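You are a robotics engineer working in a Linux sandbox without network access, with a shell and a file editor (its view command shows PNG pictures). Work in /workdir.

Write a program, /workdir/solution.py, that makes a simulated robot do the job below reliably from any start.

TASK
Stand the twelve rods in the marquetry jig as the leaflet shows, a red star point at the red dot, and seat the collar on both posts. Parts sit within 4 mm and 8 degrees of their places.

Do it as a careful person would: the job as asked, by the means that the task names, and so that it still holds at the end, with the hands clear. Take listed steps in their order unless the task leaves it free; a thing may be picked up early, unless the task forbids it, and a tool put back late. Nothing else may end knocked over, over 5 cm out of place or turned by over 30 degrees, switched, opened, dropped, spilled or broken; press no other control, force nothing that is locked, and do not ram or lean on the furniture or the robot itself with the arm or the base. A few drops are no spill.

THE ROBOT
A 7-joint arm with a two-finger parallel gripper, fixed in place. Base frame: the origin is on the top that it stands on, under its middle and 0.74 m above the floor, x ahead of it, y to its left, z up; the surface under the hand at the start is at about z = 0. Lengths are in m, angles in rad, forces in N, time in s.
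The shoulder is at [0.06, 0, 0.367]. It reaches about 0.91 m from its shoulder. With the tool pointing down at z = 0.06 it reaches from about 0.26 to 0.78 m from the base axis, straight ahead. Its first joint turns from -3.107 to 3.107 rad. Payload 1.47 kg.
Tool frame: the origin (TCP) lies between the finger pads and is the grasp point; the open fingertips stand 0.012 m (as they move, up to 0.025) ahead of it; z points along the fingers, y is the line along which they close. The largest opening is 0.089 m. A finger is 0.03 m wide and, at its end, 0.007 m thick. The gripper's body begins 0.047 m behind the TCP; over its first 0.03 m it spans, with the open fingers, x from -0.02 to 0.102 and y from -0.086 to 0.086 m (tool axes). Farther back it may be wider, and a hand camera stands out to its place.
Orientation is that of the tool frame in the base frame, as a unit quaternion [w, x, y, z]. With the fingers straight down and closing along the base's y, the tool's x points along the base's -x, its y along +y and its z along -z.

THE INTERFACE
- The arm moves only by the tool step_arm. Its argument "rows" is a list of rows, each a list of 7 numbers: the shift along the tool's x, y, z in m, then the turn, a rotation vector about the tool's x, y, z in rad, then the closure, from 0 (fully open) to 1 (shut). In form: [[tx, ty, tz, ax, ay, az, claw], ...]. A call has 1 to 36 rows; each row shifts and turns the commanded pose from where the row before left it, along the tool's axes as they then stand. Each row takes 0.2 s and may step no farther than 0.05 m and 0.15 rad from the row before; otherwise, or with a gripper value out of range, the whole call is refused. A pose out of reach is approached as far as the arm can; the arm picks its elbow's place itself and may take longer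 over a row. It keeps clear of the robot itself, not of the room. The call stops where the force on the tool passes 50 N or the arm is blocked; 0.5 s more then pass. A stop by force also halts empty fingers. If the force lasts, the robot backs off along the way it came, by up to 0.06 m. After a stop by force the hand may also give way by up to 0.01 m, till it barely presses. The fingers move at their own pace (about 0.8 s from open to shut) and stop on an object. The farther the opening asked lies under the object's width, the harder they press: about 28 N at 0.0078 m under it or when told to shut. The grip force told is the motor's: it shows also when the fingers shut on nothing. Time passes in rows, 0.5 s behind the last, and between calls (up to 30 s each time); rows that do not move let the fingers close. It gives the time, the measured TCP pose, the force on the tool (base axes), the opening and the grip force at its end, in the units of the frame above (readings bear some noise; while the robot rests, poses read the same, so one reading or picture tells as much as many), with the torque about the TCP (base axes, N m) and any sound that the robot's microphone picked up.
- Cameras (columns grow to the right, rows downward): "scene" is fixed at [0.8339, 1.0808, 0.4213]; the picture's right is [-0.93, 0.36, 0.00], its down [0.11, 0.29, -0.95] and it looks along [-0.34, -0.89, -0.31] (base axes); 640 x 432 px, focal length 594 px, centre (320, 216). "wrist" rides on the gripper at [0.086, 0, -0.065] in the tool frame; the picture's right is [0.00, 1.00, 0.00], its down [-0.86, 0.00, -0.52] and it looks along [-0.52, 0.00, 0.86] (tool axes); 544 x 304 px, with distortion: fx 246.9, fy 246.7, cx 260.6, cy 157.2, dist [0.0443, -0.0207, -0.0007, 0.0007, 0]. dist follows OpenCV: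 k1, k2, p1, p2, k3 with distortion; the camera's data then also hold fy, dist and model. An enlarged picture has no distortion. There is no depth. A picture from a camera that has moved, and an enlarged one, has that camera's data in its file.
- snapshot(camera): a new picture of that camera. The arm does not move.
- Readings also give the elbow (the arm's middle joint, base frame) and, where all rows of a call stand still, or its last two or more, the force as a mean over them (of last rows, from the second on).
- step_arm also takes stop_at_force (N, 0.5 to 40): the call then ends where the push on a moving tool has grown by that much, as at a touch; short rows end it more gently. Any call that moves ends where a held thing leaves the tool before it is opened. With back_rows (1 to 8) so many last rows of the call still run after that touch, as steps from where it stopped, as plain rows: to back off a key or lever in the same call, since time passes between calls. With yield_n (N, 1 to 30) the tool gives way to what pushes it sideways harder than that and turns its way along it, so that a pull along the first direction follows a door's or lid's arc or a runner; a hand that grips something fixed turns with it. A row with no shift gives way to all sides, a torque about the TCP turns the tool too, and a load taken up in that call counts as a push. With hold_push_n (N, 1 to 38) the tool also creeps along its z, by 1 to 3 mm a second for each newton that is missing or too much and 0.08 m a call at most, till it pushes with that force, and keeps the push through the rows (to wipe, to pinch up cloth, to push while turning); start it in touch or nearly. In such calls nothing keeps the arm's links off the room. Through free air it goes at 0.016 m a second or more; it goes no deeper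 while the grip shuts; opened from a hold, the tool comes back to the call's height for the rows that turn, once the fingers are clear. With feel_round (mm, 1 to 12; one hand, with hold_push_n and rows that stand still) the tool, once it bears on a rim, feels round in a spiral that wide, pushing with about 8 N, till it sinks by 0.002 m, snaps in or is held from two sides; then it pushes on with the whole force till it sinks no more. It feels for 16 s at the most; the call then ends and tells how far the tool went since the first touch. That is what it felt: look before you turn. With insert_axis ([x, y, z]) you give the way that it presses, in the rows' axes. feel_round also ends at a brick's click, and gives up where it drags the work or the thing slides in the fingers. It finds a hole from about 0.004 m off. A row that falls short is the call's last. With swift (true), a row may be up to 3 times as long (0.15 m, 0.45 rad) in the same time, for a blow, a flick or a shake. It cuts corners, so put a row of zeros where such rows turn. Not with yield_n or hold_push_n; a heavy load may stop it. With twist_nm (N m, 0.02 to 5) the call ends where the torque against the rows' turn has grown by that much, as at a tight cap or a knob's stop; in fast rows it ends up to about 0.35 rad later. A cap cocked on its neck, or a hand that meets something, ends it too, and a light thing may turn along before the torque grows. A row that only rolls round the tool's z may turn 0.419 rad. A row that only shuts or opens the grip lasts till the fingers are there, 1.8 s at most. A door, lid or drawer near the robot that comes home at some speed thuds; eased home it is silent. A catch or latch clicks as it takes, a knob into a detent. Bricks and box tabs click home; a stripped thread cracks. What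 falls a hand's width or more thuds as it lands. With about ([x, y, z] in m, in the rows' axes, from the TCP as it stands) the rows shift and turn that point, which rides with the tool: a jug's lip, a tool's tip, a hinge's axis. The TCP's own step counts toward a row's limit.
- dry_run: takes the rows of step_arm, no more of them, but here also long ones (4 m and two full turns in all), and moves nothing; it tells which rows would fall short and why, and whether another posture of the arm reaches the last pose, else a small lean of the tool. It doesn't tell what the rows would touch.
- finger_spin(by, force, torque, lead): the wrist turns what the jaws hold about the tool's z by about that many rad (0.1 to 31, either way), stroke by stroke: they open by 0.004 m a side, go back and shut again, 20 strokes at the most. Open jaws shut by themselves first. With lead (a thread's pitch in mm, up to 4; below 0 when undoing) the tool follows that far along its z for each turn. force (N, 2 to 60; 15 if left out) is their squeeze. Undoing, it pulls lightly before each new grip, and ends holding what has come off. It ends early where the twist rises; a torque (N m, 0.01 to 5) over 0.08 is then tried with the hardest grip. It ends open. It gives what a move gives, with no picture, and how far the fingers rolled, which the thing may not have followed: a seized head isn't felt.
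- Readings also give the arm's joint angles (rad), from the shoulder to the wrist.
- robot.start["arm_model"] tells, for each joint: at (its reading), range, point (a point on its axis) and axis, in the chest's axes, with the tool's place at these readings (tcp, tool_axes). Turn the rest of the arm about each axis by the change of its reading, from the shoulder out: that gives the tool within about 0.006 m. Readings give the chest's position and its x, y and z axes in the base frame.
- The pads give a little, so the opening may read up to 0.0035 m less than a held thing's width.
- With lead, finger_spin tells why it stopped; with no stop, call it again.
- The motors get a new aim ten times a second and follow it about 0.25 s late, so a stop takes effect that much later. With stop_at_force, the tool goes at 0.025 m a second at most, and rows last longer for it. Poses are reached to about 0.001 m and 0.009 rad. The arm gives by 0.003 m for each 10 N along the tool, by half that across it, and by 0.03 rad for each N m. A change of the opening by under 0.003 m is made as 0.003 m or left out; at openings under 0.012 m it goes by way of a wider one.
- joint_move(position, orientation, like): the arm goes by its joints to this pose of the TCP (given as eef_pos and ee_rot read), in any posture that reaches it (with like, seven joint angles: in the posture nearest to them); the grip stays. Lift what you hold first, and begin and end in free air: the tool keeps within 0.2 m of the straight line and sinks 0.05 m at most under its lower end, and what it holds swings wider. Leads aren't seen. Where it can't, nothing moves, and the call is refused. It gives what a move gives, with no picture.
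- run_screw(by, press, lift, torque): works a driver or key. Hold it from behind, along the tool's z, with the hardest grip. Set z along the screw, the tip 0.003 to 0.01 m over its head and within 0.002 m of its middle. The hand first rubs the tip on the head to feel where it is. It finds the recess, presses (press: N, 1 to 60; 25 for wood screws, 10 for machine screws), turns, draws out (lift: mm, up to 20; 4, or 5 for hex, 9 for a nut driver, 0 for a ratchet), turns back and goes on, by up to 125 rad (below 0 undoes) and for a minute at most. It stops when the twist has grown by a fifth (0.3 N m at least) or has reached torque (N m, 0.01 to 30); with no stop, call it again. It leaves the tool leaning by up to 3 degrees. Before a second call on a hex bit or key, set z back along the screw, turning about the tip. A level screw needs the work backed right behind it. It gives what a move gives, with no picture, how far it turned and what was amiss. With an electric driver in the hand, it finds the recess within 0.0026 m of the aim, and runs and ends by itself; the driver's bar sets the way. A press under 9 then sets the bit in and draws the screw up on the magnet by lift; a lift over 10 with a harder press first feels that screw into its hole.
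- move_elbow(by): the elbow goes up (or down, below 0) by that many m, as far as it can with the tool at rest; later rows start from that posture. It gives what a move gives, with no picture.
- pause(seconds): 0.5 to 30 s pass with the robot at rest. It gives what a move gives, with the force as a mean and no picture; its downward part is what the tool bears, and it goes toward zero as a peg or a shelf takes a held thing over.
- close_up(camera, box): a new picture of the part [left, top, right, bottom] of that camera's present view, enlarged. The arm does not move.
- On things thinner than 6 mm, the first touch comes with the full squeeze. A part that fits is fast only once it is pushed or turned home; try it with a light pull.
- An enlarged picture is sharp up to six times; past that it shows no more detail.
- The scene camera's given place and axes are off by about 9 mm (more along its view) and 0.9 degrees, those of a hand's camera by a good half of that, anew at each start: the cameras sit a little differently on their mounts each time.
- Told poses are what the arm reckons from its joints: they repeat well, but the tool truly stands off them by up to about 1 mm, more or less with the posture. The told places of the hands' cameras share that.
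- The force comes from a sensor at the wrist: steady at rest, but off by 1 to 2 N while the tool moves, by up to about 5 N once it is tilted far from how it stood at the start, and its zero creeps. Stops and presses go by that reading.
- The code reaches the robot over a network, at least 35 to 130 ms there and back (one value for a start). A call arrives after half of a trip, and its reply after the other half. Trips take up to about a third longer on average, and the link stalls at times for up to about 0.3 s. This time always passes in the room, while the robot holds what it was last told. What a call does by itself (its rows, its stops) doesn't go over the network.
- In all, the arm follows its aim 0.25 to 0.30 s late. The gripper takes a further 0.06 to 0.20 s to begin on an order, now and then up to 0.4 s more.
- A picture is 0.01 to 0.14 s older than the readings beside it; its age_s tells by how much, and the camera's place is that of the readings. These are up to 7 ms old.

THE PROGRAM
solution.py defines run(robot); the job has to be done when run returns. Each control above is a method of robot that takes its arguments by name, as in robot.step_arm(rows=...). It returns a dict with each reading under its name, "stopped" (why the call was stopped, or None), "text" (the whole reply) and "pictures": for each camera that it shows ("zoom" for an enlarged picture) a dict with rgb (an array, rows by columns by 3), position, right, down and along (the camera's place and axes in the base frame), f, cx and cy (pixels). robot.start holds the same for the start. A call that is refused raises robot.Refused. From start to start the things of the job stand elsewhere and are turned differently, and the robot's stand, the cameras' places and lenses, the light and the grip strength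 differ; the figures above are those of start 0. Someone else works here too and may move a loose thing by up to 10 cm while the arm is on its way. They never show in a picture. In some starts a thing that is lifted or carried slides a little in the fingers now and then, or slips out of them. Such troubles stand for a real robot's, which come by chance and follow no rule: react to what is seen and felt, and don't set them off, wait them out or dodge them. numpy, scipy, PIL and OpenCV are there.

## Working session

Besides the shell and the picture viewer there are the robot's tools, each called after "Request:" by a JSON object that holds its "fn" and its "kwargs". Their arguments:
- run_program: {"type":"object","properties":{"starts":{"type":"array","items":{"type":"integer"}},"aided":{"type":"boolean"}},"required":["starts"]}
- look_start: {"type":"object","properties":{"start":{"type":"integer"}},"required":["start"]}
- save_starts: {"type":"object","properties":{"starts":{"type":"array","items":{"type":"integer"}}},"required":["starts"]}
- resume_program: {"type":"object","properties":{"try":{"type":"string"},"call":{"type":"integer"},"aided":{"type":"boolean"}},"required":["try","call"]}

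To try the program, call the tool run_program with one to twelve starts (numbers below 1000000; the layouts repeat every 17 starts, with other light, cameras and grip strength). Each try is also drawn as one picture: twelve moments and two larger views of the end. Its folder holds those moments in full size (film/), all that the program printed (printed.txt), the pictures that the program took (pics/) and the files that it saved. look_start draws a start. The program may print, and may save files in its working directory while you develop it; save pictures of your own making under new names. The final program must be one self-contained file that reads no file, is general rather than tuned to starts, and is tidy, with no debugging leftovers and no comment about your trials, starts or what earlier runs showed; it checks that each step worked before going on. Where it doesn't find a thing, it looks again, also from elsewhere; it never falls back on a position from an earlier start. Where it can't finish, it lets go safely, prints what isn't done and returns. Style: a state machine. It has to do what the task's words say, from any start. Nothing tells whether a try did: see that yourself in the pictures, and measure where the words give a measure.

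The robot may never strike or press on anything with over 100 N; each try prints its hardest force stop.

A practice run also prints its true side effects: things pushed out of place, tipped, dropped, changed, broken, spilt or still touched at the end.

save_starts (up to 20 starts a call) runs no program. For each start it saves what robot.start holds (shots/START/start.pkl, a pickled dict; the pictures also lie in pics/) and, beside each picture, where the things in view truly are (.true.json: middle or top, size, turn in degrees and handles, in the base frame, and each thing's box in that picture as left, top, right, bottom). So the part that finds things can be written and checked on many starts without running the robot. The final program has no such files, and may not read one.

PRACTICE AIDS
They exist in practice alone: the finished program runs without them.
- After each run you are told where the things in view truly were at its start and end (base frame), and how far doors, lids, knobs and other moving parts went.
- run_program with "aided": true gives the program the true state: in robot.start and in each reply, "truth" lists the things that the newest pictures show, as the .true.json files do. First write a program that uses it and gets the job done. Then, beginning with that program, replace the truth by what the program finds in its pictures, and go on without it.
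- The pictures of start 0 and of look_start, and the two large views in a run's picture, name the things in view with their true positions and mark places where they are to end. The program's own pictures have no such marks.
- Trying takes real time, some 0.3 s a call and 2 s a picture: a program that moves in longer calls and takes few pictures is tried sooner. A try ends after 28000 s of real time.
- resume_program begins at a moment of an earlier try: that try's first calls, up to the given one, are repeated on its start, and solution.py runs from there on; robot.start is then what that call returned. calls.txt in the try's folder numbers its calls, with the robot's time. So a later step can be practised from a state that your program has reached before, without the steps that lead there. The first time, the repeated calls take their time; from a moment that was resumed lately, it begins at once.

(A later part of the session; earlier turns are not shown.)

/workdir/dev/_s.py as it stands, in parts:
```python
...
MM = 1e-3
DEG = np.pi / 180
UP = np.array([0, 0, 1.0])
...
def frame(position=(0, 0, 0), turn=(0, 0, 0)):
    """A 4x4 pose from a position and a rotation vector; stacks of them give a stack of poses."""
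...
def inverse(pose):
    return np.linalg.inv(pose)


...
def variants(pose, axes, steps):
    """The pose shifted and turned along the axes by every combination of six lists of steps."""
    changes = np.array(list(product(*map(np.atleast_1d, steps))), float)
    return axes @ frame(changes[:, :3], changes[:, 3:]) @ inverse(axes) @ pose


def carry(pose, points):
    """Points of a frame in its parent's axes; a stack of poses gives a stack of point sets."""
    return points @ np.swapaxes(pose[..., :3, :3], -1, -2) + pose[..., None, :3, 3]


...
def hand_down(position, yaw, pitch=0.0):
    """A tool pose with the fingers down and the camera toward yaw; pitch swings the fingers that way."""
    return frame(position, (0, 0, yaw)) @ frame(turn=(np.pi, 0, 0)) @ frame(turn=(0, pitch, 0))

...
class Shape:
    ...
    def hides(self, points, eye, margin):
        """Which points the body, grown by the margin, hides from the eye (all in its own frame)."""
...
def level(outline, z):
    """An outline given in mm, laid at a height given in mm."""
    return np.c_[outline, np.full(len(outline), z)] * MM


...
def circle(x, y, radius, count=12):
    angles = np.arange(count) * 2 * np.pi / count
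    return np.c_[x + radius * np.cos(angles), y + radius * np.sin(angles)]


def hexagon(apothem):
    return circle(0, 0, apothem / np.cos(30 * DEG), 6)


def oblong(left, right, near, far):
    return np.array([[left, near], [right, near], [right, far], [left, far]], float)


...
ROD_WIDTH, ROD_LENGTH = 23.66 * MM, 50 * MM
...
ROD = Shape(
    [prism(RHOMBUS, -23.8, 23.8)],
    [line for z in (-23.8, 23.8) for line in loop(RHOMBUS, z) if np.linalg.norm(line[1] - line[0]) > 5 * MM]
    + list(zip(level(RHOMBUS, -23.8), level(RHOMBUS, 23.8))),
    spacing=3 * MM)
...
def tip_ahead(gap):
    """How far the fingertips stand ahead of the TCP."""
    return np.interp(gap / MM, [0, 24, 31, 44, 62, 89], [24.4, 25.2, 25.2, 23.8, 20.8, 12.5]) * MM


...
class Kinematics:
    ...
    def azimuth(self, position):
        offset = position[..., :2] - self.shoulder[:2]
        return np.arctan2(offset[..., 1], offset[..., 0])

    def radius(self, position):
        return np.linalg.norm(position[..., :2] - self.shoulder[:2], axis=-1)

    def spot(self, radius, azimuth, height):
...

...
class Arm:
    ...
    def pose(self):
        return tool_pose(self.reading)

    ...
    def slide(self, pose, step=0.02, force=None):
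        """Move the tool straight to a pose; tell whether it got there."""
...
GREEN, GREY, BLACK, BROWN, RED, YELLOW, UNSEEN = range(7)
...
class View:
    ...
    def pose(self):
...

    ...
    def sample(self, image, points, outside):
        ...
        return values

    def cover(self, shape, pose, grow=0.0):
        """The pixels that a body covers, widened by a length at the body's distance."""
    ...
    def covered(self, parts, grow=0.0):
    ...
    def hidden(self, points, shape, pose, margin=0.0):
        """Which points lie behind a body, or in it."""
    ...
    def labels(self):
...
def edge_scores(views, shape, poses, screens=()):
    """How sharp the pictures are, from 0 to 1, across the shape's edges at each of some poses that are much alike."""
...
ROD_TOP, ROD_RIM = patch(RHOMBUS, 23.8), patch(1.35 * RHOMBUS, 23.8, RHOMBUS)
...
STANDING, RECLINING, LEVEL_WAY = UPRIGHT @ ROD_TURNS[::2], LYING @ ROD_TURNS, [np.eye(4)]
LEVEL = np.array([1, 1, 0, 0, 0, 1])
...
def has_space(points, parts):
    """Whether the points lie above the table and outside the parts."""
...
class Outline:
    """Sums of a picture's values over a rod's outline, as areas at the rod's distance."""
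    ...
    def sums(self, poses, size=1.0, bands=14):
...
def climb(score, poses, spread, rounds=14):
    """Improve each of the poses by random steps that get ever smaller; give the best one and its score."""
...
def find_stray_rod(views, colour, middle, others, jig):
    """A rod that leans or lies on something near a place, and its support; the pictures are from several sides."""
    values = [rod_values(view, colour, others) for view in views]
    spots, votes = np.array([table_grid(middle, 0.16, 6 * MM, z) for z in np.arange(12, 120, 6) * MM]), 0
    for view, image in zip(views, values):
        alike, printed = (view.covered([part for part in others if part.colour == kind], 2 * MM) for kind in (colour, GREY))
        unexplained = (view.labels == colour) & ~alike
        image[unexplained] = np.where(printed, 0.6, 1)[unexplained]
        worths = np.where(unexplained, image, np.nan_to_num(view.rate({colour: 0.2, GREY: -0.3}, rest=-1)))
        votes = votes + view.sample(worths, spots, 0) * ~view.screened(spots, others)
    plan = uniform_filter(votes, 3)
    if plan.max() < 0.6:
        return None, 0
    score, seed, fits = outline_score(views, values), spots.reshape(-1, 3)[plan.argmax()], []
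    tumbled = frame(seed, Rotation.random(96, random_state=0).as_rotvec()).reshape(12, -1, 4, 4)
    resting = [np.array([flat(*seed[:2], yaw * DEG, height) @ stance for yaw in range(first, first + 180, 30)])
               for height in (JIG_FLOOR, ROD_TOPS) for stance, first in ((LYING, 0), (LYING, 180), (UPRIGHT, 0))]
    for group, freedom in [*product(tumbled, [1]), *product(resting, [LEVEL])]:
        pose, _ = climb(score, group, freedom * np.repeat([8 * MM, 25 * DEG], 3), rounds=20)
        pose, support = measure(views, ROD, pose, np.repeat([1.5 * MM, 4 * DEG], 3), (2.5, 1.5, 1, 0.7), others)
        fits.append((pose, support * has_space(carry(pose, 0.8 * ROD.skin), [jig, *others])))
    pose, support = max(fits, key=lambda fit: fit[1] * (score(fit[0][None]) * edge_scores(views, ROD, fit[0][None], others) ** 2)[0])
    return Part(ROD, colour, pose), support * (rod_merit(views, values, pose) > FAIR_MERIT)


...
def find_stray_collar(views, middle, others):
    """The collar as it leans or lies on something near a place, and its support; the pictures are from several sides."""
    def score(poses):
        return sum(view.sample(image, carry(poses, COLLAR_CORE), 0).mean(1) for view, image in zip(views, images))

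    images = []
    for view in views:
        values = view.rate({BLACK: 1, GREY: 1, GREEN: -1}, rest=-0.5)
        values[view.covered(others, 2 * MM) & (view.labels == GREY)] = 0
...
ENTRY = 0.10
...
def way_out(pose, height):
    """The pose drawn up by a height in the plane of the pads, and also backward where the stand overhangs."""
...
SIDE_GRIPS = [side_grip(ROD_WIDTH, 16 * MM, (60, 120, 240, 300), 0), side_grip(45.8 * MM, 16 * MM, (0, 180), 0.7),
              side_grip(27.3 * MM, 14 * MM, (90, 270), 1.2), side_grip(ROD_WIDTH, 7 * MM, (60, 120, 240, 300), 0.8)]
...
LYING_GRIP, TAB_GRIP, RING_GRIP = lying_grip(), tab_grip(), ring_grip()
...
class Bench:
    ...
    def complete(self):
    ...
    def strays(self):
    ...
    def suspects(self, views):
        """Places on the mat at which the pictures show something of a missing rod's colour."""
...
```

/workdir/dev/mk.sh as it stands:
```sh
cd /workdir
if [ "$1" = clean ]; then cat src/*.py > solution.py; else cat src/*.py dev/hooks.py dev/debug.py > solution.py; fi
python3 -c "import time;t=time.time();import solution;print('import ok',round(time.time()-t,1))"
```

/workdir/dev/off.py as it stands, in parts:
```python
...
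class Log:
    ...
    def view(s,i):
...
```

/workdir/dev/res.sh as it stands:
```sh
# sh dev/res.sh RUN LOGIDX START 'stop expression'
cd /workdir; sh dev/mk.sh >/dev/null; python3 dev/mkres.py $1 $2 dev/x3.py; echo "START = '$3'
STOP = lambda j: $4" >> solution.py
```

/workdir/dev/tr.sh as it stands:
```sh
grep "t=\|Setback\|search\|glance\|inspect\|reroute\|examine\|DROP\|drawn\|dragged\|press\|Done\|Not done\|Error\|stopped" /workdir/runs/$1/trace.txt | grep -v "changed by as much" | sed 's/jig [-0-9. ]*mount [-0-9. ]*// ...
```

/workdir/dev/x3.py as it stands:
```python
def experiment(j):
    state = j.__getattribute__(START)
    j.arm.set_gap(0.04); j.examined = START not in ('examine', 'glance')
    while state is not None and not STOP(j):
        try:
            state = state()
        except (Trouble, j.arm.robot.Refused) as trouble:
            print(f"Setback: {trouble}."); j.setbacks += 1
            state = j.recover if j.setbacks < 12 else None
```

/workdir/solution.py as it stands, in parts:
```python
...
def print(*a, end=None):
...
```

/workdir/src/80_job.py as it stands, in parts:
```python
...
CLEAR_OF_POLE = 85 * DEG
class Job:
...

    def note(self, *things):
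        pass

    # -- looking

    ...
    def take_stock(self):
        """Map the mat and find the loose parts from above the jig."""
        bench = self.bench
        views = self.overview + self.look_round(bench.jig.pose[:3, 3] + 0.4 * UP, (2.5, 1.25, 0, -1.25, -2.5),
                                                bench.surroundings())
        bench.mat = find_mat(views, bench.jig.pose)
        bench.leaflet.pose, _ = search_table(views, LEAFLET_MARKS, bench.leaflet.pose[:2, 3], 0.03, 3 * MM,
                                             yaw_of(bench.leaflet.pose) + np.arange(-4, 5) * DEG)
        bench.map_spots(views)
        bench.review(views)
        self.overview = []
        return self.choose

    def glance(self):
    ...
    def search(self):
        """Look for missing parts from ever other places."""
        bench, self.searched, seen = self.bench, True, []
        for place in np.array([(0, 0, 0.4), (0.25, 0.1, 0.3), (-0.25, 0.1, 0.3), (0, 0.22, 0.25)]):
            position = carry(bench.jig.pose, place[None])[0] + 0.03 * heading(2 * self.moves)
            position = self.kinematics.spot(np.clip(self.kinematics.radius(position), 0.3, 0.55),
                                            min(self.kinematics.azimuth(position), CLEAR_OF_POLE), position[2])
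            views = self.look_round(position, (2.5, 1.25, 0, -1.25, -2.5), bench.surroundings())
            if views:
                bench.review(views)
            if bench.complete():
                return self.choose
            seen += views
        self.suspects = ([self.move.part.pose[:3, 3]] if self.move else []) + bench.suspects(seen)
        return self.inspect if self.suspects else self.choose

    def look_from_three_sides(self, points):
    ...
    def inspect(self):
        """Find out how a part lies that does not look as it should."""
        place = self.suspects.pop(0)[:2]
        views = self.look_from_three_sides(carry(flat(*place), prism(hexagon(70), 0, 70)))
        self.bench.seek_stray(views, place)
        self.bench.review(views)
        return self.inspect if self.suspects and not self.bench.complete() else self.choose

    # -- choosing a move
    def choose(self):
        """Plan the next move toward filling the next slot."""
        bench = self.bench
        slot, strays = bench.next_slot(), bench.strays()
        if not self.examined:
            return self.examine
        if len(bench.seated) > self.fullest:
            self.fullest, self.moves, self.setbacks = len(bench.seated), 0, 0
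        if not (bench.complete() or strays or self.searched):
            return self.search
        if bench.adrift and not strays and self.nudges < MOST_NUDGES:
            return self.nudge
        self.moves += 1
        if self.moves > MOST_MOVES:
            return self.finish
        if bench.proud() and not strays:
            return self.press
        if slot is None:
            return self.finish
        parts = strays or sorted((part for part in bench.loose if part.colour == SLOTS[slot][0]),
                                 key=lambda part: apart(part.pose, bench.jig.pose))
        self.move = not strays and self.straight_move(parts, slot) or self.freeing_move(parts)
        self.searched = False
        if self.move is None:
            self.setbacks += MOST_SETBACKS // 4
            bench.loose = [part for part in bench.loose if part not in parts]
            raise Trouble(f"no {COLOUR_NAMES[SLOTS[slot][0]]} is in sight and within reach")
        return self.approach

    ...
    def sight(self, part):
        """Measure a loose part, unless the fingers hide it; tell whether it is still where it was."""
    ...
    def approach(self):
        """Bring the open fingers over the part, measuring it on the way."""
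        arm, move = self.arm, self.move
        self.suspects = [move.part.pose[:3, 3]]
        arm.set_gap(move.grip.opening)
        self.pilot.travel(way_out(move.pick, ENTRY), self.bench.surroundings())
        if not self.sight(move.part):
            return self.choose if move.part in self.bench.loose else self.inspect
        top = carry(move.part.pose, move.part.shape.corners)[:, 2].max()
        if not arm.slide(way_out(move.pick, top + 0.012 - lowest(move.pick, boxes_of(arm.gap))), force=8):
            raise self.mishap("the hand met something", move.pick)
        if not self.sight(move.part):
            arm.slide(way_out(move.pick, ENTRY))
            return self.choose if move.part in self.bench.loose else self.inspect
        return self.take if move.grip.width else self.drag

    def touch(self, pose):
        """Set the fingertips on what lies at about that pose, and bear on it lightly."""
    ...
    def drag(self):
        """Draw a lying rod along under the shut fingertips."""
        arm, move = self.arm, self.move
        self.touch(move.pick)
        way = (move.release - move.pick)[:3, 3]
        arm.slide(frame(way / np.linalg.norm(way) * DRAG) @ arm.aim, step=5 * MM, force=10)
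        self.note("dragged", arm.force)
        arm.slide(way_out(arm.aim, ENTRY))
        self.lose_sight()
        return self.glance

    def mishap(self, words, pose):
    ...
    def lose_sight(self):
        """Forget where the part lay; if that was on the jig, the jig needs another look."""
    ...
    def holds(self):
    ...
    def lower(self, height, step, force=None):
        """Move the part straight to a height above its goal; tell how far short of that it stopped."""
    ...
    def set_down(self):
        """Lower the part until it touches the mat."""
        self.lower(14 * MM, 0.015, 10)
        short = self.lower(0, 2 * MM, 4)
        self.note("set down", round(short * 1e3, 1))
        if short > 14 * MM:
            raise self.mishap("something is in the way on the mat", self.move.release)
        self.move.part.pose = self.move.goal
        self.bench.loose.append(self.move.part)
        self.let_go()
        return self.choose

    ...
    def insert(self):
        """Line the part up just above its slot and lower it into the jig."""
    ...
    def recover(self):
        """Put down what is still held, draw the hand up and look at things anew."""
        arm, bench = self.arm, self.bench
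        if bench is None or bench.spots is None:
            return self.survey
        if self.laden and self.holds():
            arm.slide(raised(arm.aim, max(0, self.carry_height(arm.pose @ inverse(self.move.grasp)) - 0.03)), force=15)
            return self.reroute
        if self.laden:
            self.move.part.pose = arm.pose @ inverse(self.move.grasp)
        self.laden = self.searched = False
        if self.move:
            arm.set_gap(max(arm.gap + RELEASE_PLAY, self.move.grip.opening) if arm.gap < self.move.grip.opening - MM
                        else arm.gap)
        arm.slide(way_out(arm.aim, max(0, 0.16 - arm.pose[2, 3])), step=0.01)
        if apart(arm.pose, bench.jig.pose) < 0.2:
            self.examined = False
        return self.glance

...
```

```bash
cd /workdir && python3 - <<'E'
import sys;sys.path.insert(0,'dev');from ed import *
sub(J,'''        self.suspects = ([self.move.part.pose[:3, 3]] if self.move else []) + bench.suspects(seen)
        return self.inspect if self.suspects else self.choose
''','''        self.suspects = bench.suspects(seen)
        return self.choose
''')
sub(J,'''        return self.inspect if self.suspects and not self.bench.complete() else self.choose
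''','''        return self.choose
''')
sub(J,'''        if not (bench.complete() or strays or self.searched):
            return self.search
''','''        if not (bench.complete() or strays) and (self.suspects or not self.searched):
            return self.inspect if self.suspects else self.search
''')
sub(J,'''        if not self.sight(move.part):
            return self.choose if move.part in self.bench.loose else self.inspect
''','''        if not self.sight(move.part):
            return self.choose
''')
sub(J,'''            return self.choose if move.part in self.bench.loose else self.inspect
''','''            return self.choose
''')
sub(J,'''            self.move.part.pose = arm.pose @ inverse(self.move.grasp)
        self.laden = self.searched = False
''','''            self.suspects.append((arm.pose @ inverse(self.move.grasp))[:3, 3])
        elif self.move and self.move.part in bench.strays():
            self.lose_sight()
        self.laden = self.searched = False
''')
sub(J,'''        self.touch(move.pick)
''','''        self.lose_sight()
        self.touch(move.pick)
''')
sub(J,'''        arm.slide(way_out(arm.aim, ENTRY))
        self.lose_sight()
''','''        arm.slide(way_out(arm.aim, ENTRY))
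''')
E
sh dev/res.sh 040_start22 125 choose 'len(j.bench.seated) >= 9 or SPY.n > 300'
```

```text
resume at call 537 537:look_at/look_from_three_sides/examine
```

Request:
{"fn": "resume_program", "kwargs": {"try": "040_start22", "call": 537, "aided": true}}

```text
start 22: the program ran to its end; ended at 975 s after 142 calls; force stops 0; side effects: none; picture: runs/045_start22/film.png
truly, at the start (base frame, m): red marquetry rod middle [0.245, 0.531, 0.025], turned 168.0 degrees; yellow marquetry rod middle [0.174, 0.109, 0.025], turned -83.0 degrees; red marquetry rod middle [0.268, 0.619, 0.025], turned 83.0 degrees; yellow marquetry rod middle [0.173, 0.668, 0.025], turned -122.0 degrees; red marquetry rod middle [0.24, 0.217, 0.025], turned -50.0 degrees; yellow marquetry rod middle [0.284, 0.077, 0.025], turned -139.0 degrees; brown marquetry rod middle [0.124, 0.524, 0.025], turned -122.0 degrees; brown marquetry rod middle [0.313, 0.548, 0.025], turned 70.0 degrees; brown marquetry rod middle [0.358, 0.726, 0.025], turned -147.0 degrees; brown marquetry rod middle [0.101, 0.356, 0.025], turned 121.0 degrees; brown marquetry rod middle [0.335, 0.172, 0.025], turned -79.0 degrees; clamping collar middle [0.489, 0.073, 0.007], turned -100.0 degrees; leaflet middle [0.576, 0.425, 0.133], turned -84.0 degrees
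truly, at the end (base frame, m): red marquetry rod middle [0.274, 0.369, 0.037], turned -119.0 degrees; yellow marquetry rod middle [0.174, 0.109, 0.025], turned -83.0 degrees; red marquetry rod middle [0.277, 0.329, 0.037], turned -58.0 degrees; yellow marquetry rod middle [0.173, 0.668, 0.025], turned -122.0 degrees; red marquetry rod middle [0.24, 0.35, 0.037], turned 0.0 degrees; yellow marquetry rod middle [0.284, 0.077, 0.025], turned -139.0 degrees; brown marquetry rod middle [0.265, 0.309, 0.037], turned 0.0 degrees; brown marquetry rod middle [0.265, 0.392, 0.037], turned -179.0 degrees; brown marquetry rod middle [0.228, 0.329, 0.037], turned -60.0 degrees; brown marquetry rod middle [0.299, 0.37, 0.037], turned 122.0 degrees; brown marquetry rod middle [0.229, 0.371, 0.037], turned -121.0 degrees; brown marquetry rod middle [0.302, 0.33, 0.037], turned 60.0 degrees; clamping collar middle [0.489, 0.073, 0.007], turned -100.0 degrees; leaflet middle [0.576, 0.425, 0.133], turned -84.0 degrees
Setback: the fingertips did not land on the rod.
{'] t=': 4, 'caught': 0, 'search:': 1, 'inspect:': 1, 'examine:': 0, 'press:': 0, 'reroute:': 0, 'drawn': 0} real 147 s, cpu 19 s
```

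```bash
cd /workdir && sh dev/tr.sh 045_start22 150 | head -22; grep -h "dragged\|stopped" runs/045_start22/trace.txt | head
```

```text
[43] search: missing [0, 1, 0, 0] seated 7 log 20
[50] inspect: missing [0, 0, 0, 0] seated 7 log 23 STRAY 0.471 0.406 0.026 tilt 55 | true-own -0.2 -1.2 -1.2 yaw -0.7 tilt 52
[50] t=837 slot None red rod at 0.471 0.406 0.026 tilt 55 -> 0.411 0.406 0.026 w 0/0 lean 63/63 effort 4.1
Setback: the fingertips did not land on the rod.
[63] glance: missing [0, 0, 0, 0] seated 7 log 27
[63] t=868 slot 7 red rod at 0.268 0.620 0.025 tilt 0 -> 0.277 0.329 0.037 w 24/40 lean 0/0 effort 3.9
[93] t=904 slot None red rod at 0.451 0.415 0.012 tilt 90 -> 0.205 0.550 0.025 w 24/31 lean 36/70 effort 2.9
[113] t=938 slot 8 red rod at 0.205 0.550 0.025 tilt 0 -> 0.277 0.371 0.037 w 24/40 lean 0/0 effort 3.9
```

```bash
cd /workdir && cp -r src src_045 && python3 - <<'E'
import re
for p in ('src/70_bench.py','src/80_job.py'):
    s=open(p).read()
    s=s.replace('    def note(self, *things):\n        pass\n\n','')
    s=re.sub(r'^ *self\.note\(.*\)\n','',s,flags=re.M)
    open(p,'w').write(s)
E
grep -n "note(" src/*; sh dev/mk.sh clean; python3 -m pyflakes solution.py 2>&1 | head; awk 'length>125{print FILENAME": "FNR": "length}' src/*.py; python3 - <<'E'
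import ast,re
s=open('/workdir/solution.py').read();t=ast.parse(s)
names=set()
for n in ast.walk(t):
    if isinstance(n,(ast.FunctionDef,ast.ClassDef)): names.add(n.name)
    if isinstance(n,ast.Name) and isinstance(n.ctx,ast.Store): names.add(n.id)
    if isinstance(n,ast.alias): names.add(n.asname or n.name)
print([n for n in names if len(re.findall(r'\b'+n+r'\b',s))<2])
E
```

```text
import ok 1.0
python3.13: No module named pyflakes
src/40_views.py: 105: 126
src/55_rods.py: 13: 126
src/55_rods.py: 151: 133
src/55_rods.py: 171: 129
src/55_rods.py: 197: 126
src/80_job.py: 216: 127
[]
```

```bash
cd /workdir && awk 'length>120{print FILENAME":"FNR": "$0}' src/*.py; sed -n 144,176p src/55_rods.py
```

```text
src/40_views.py:100:         return np.any([np.zeros(self.rgb.shape[:2])] + [self.cover(part.shape, part.pose, grow) for part in parts], axis=0)
src/40_views.py:105:         return shape.hides(carry(local, points.reshape(-1, 3)), (local @ self.pose)[:3, 3], margin).reshape(points.shape[:-1])
src/40_views.py:108:         return np.any([np.zeros(points.shape[:-1])] + [self.hidden(points, part.shape, part.pose) for part in parts], axis=0)
src/55_rods.py:13: COLLAR_CORE = level(np.vstack([hexagon(53.5), circle(0, 0, 53.5)[1::2], oblong(-93, 93, -6, 6), oblong(-73, 73, -6, 6)]), 6.5)
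src/55_rods.py:33:     return points[:, 2].min() > 0 and not any(part.shape.holds(carry(inverse(part.pose), points)).any() for part in parts)
src/55_rods.py:100:             seen, whole = (Outline(view, mask).sums(pose[None])[0] for mask in (np.isfinite(image), np.ones_like(image)))
src/55_rods.py:135:         alike, printed = (view.covered([part for part in others if part.colour == kind], 2 * MM) for kind in (colour, GREY))
src/55_rods.py:151:     pose, support = max(fits, key=lambda fit: fit[1] * (score(fit[0][None]) * edge_scores(views, ROD, fit[0][None], others) ** 2)[0])
src/55_rods.py:171:     return climb(lambda poses: view.sample(red, carry(poses, ROD_TOP), 0).sum(1) - view.sample(red, carry(poses, rim), 0).sum(1),
src/55_rods.py:185:     """The collar as it leans or lies on something near a place, and its support; the pictures are from several sides."""
src/55_rods.py:197:         starts = (frame(np.c_[middle[0] + 0.15 * x, middle[1] + 0.15 * y, 0.035 * (1 + z)], np.c_[roll, pitch, 0 * yaw] * 0.8)
src/60_planner.py:63:         rooms = [cdist(middles, self.points[self.tall]) - radii[:, None] - self.margins[self.tall], middles[:, 2] - radii]
src/60_planner.py:109:     heights = (np.minimum(local[..., 0] * boxes[:, 0], local[..., 0] * boxes[:, 1]) - np.abs(local[..., 1]) * boxes[:, 3]
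src/65_grips.py:97:     for yaw, pitch, roll in product(np.arange(0, 360, 30) * DEG, np.arange(-60, 61, 20) * DEG, np.array([-25, 0, 25]) * DEG):
src/65_grips.py:152:     return min((move for move in moves if move and np.isfinite(move.effort)), key=lambda move: move.effort, default=None)
src/70_bench.py:164:         guesses = variants(part.pose, part.pose, (0, 0, heights, tilts, tilts, 0)) if len(views) > 1 else part.pose[None]
src/80_job.py:73:         above = self.kinematics.spot(self.kinematics.radius(start), min(self.kinematics.azimuth(start), CLEAR_OF_POLE), 0.52)
src/80_job.py:216:             grips, stances = ([*SIDE_GRIPS, LYING_GRIP], STANDING) if part.shape is ROD else ([TAB_GRIP, RING_GRIP], LEVEL_WAY)
src/80_job.py:485:         on_rod = [hand_down((-12 * MM, 0, ROD_LENGTH / 2), yaw, side * 6 * DEG) @ frame((side * 15 * MM, 0, -tip_ahead(0)))
    tumbled = frame(seed, Rotation.random(96, random_state=0).as_rotvec()).reshape(12, -1, 4, 4)
    resting = [np.array([flat(*seed[:2], yaw * DEG, height) @ stance for yaw in range(first, first + 180, 30)])
               for height in (JIG_FLOOR, ROD_TOPS) for stance, first in ((LYING, 0), (LYING, 180), (UPRIGHT, 0))]
    for group, freedom in [*product(tumbled, [1]), *product(resting, [LEVEL])]:
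        pose, _ = climb(score, group, freedom * np.repeat([8 * MM, 25 * DEG], 3), rounds=20)
        pose, support = measure(views, ROD, pose, np.repeat([1.5 * MM, 4 * DEG], 3), (2.5, 1.5, 1, 0.7), others)
        fits.append((pose, support * has_space(carry(pose, 0.8 * ROD.skin), [jig, *others])))
    pose, support = max(fits, key=lambda fit: fit[1] * (score(fit[0][None]) * edge_scores(views, ROD, fit[0][None], others) ** 2)[0])
    return Part(ROD, colour, pose), support * (rod_merit(views, values, pose) > FAIR_MERIT)


def top_share(view, pose, colour, screens):
    """The share of an upright rod's top that has the colour, of what the picture shows of it."""
    points = carry(pose, ROD_TOP * (0.7, 0.7, 1))
    labels = view.sample(view.labels, points, UNSEEN)
    for part in screens:
        labels[view.sample(view.cover(part.shape, part.pose, 1 * MM), points, False)] = UNSEEN
    return (np.sum(labels == colour) + 1) / (np.sum(labels != UNSEEN) + 1)


def find_red_top(view, rod, others):
    """The pose of a red rod that stands among others, from its top face."""
    excess = cv2.GaussianBlur(view.rgb[..., 0] - 1.3 * view.rgb[..., 1], (0, 0), 0.8)
    full = np.median(view.sample(excess, carry(rod.pose, ROD_TOP), 0))
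    red = np.clip(3 * excess / max(full, 1) - 1, 0, 1)
    sides = view.covered([part for part in [rod, *others] if part.colour == RED])
    rim = ROD_RIM[~view.sample(sides, carry(rod.pose, ROD_RIM), True)]
    return climb(lambda poses: view.sample(red, carry(poses, ROD_TOP), 0).sum(1) - view.sample(red, carry(poses, rim), 0).sum(1),
                 rod.pose[None], LEVEL * (3 * MM, 3 * MM, 0, 0, 0, 3 * DEG))[0]


def find_collar(views, middle):
    """The collar in a list, if it lies on the mat in view."""
```

```bash
cd /workdir && python3 - <<'E'
import sys;sys.path.insert(0,'dev');from ed import *
sub(V,'''        return np.any([np.zeros(self.rgb.shape[:2])] + [self.cover(part.shape, part.pose, grow) for part in parts], axis=0)
''','''        mask = np.zeros(self.rgb.shape[:2], bool)
        for part in parts:
            mask |= self.cover(part.shape, part.pose, grow)
        return mask
''')
sub(V,'''        return shape.hides(carry(local, points.reshape(-1, 3)), (local @ self.pose)[:3, 3], margin).reshape(points.shape[:-1])
''','''        hidden = shape.hides(carry(local, points.reshape(-1, 3)), (local @ self.pose)[:3, 3], margin)
        return hidden.reshape(points.shape[:-1])
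''')
sub(V,'''        return np.any([np.zeros(points.shape[:-1])] + [self.hidden(points, part.shape, part.pose) for part in parts], axis=0)
''','''        hidden = np.zeros(points.shape[:-1], bool)
        for part in parts:
            hidden |= self.hidden(points, part.shape, part.pose)
        return hidden
''')
sub(R,'''COLLAR_CORE = level(np.vstack([hexagon(53.5), circle(0, 0, 53.5)[1::2], oblong(-93, 93, -6, 6), oblong(-73, 73, -6, 6)]), 6.5)''','''COLLAR_CORE = level(np.vstack([hexagon(53.5), circle(0, 0, 53.5)[1::2],
                               oblong(-93, 93, -6, 6), oblong(-73, 73, -6, 6)]), 6.5)''')
sub(R,'''    return points[:, 2].min() > 0 and not any(part.shape.holds(carry(inverse(part.pose), points)).any() for part in parts)
''','''    cuts = (part.shape.holds(carry(inverse(part.pose), points)).any() for part in parts)
    return points[:, 2].min() > 0 and not any(cuts)
''')
sub(R,'''            seen, whole = (Outline(view, mask).sums(pose[None])[0] for mask in (np.isfinite(image), np.ones_like(image)))
''','''            seen, whole = (Outline(view, mask).sums(pose[None])[0]
                           for mask in (np.isfinite(image), np.ones_like(image)))
''')
sub(R,'''        alike, printed = (view.covered([part for part in others if part.colour == kind], 2 * MM) for kind in (colour, GREY))
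''','''        alike, printed = (view.covered([part for part in others if part.colour == kind], 2 * MM)
                          for kind in (colour, GREY))
''')
sub(R,'''        fits.append((pose, support * has_space(carry(pose, 0.8 * ROD.skin), [jig, *others])))
    pose, support = max(fits, key=lambda fit: fit[1] * (score(fit[0][None]) * edge_scores(views, ROD, fit[0][None], others) ** 2)[0])
''','''        support *= has_space(carry(pose, 0.8 * ROD.skin), [jig, *others])
        fits.append((support * score(pose[None])[0] * edge_scores(views, ROD, pose[None], others)[0] ** 2, pose, support))
    _, pose, support = max(fits, key=lambda fit: fit[0])
''')
sub(R,'''    for part in screens:
        labels[view.sample(view.cover(part.shape, part.pose, 1 * MM), points, False)] = UNSEEN
''','''    labels[view.sample(view.covered(screens, 1 * MM), points, False)] = UNSEEN
''')
sub(R,'''    return climb(lambda poses: view.sample(red, carry(poses, ROD_TOP), 0).sum(1) - view.sample(red, carry(poses, rim), 0).sum(1),
                 rod.pose[None], LEVEL * (3 * MM, 3 * MM, 0, 0, 0, 3 * DEG))[0]
''','''
    def score(poses):
        return view.sample(red, carry(poses, ROD_TOP), 0).sum(1) - view.sample(red, carry(poses, rim), 0).sum(1)

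    return climb(score, rod.pose[None], LEVEL * (3 * MM, 3 * MM, 0, 0, 0, 3 * DEG))[0]
''')
sub(R,'''"""The collar as it leans or lies on something near a place, and its support; the pictures are from several sides."""''','''"""The collar as it leans or lies on something near a place, and its support."""''')
sub(R,'''"""A rod that leans or lies on something near a place, and its support; the pictures are from several sides."""''','''"""A rod that leans or lies on something near a place, and its support."""''')
sub(R,'''        starts = (frame(np.c_[middle[0] + 0.15 * x, middle[1] + 0.15 * y, 0.035 * (1 + z)], np.c_[roll, pitch, 0 * yaw] * 0.8)
                  @ frame(turn=np.outer(yaw, UP * np.pi / 2)))
''','''        places = np.c_[middle[0] + 0.15 * x, middle[1] + 0.15 * y, 0.035 * (1 + z)]
        starts = frame(places, np.c_[roll, pitch, 0 * yaw] * 0.8) @ frame(turn=np.outer(yaw, UP * np.pi / 2))
''')
sub(P,'''        rooms = [cdist(middles, self.points[self.tall]) - radii[:, None] - self.margins[self.tall], middles[:, 2] - radii]
''','''        rooms = [cdist(middles, self.points[self.tall]) - radii[:, None] - self.margins[self.tall],
                 middles[:, 2] - radii]
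''')
sub(P,'''    heights = (np.minimum(local[..., 0] * boxes[:, 0], local[..., 0] * boxes[:, 1]) - np.abs(local[..., 1]) * boxes[:, 3]
''','''    heights = (np.minimum(local[..., 0] * boxes[:, 0], local[..., 0] * boxes[:, 1])
               - np.abs(local[..., 1]) * boxes[:, 3]
''')
sub(G,'''    for yaw, pitch, roll in product(np.arange(0, 360, 30) * DEG, np.arange(-60, 61, 20) * DEG, np.array([-25, 0, 25]) * DEG):
''','''    for yaw, pitch, roll in DEG * np.array(list(product(range(0, 360, 30), range(-60, 61, 20), (-25, 0, 25)))):
''')
sub(G,'''    return min((move for move in moves if move and np.isfinite(move.effort)), key=lambda move: move.effort, default=None)
''','''    possible = (move for move in moves if move and np.isfinite(move.effort))
    return min(possible, key=lambda move: move.effort, default=None)
''')
sub(B,'''        guesses = variants(part.pose, part.pose, (0, 0, heights, tilts, tilts, 0)) if len(views) > 1 else part.pose[None]
''','''        guesses = variants(part.pose, part.pose, (0, 0, heights, tilts, tilts, 0) if len(views) > 1 else (0,) * 6)
''')
sub(J,'''        above = self.kinematics.spot(self.kinematics.radius(start), min(self.kinematics.azimuth(start), CLEAR_OF_POLE), 0.52)
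''','''        azimuth = min(self.kinematics.azimuth(start), CLEAR_OF_POLE)
        above = self.kinematics.spot(self.kinematics.radius(start), azimuth, 0.52)
''')
sub(J,'''            grips, stances = ([*SIDE_GRIPS, LYING_GRIP], STANDING) if part.shape is ROD else ([TAB_GRIP, RING_GRIP], LEVEL_WAY)
''','''            grips, stances = (([*SIDE_GRIPS, LYING_GRIP], STANDING) if part.shape is ROD
                              else ([TAB_GRIP, RING_GRIP], LEVEL_WAY))
''')
sub(J,'''        on_rod = [hand_down((-12 * MM, 0, ROD_LENGTH / 2), yaw, side * 6 * DEG) @ frame((side * 15 * MM, 0, -tip_ahead(0)))
                  for yaw, side in ((0, 1), (np.pi, -1))]
''','''        on_rod = [hand_down((-12 * MM, 0, ROD_LENGTH / 2), yaw, side * 6 * DEG)
                  @ frame((side * 15 * MM, 0, -tip_ahead(0))) for yaw, side in ((0, 1), (np.pi, -1))]
''')
sub(J,'''        short = self.lower(0, 2 * MM, 4)
        if short > 14 * MM:''','''        if self.lower(0, 2 * MM, 4) > 14 * MM:''')
sub(R,'''        fits.append((support * score(pose[None])[0] * edge_scores(views, ROD, pose[None], others)[0] ** 2, pose, support))
''','''        sharpness = edge_scores(views, ROD, pose[None], others)[0]
        fits.append((support * sharpness ** 2 * score(pose[None])[0], pose, support))
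''')
E
sh dev/mk.sh; cd dev; python3 ta.py '039*' '040_start2[12]*' & (sleep 3; python3 ta.py '028*' '029*' '032*' '038*' '040_start2[05]*'); wait
```

```text
import ok 1.0
39 of 39
46 of 46
```

```bash
cd /workdir && sh dev/mk.sh clean && wc solution.py && cp solution.py dev/clean_046.py
```

```text
import ok 1.1
  2083  11997 100266 solution.py
```

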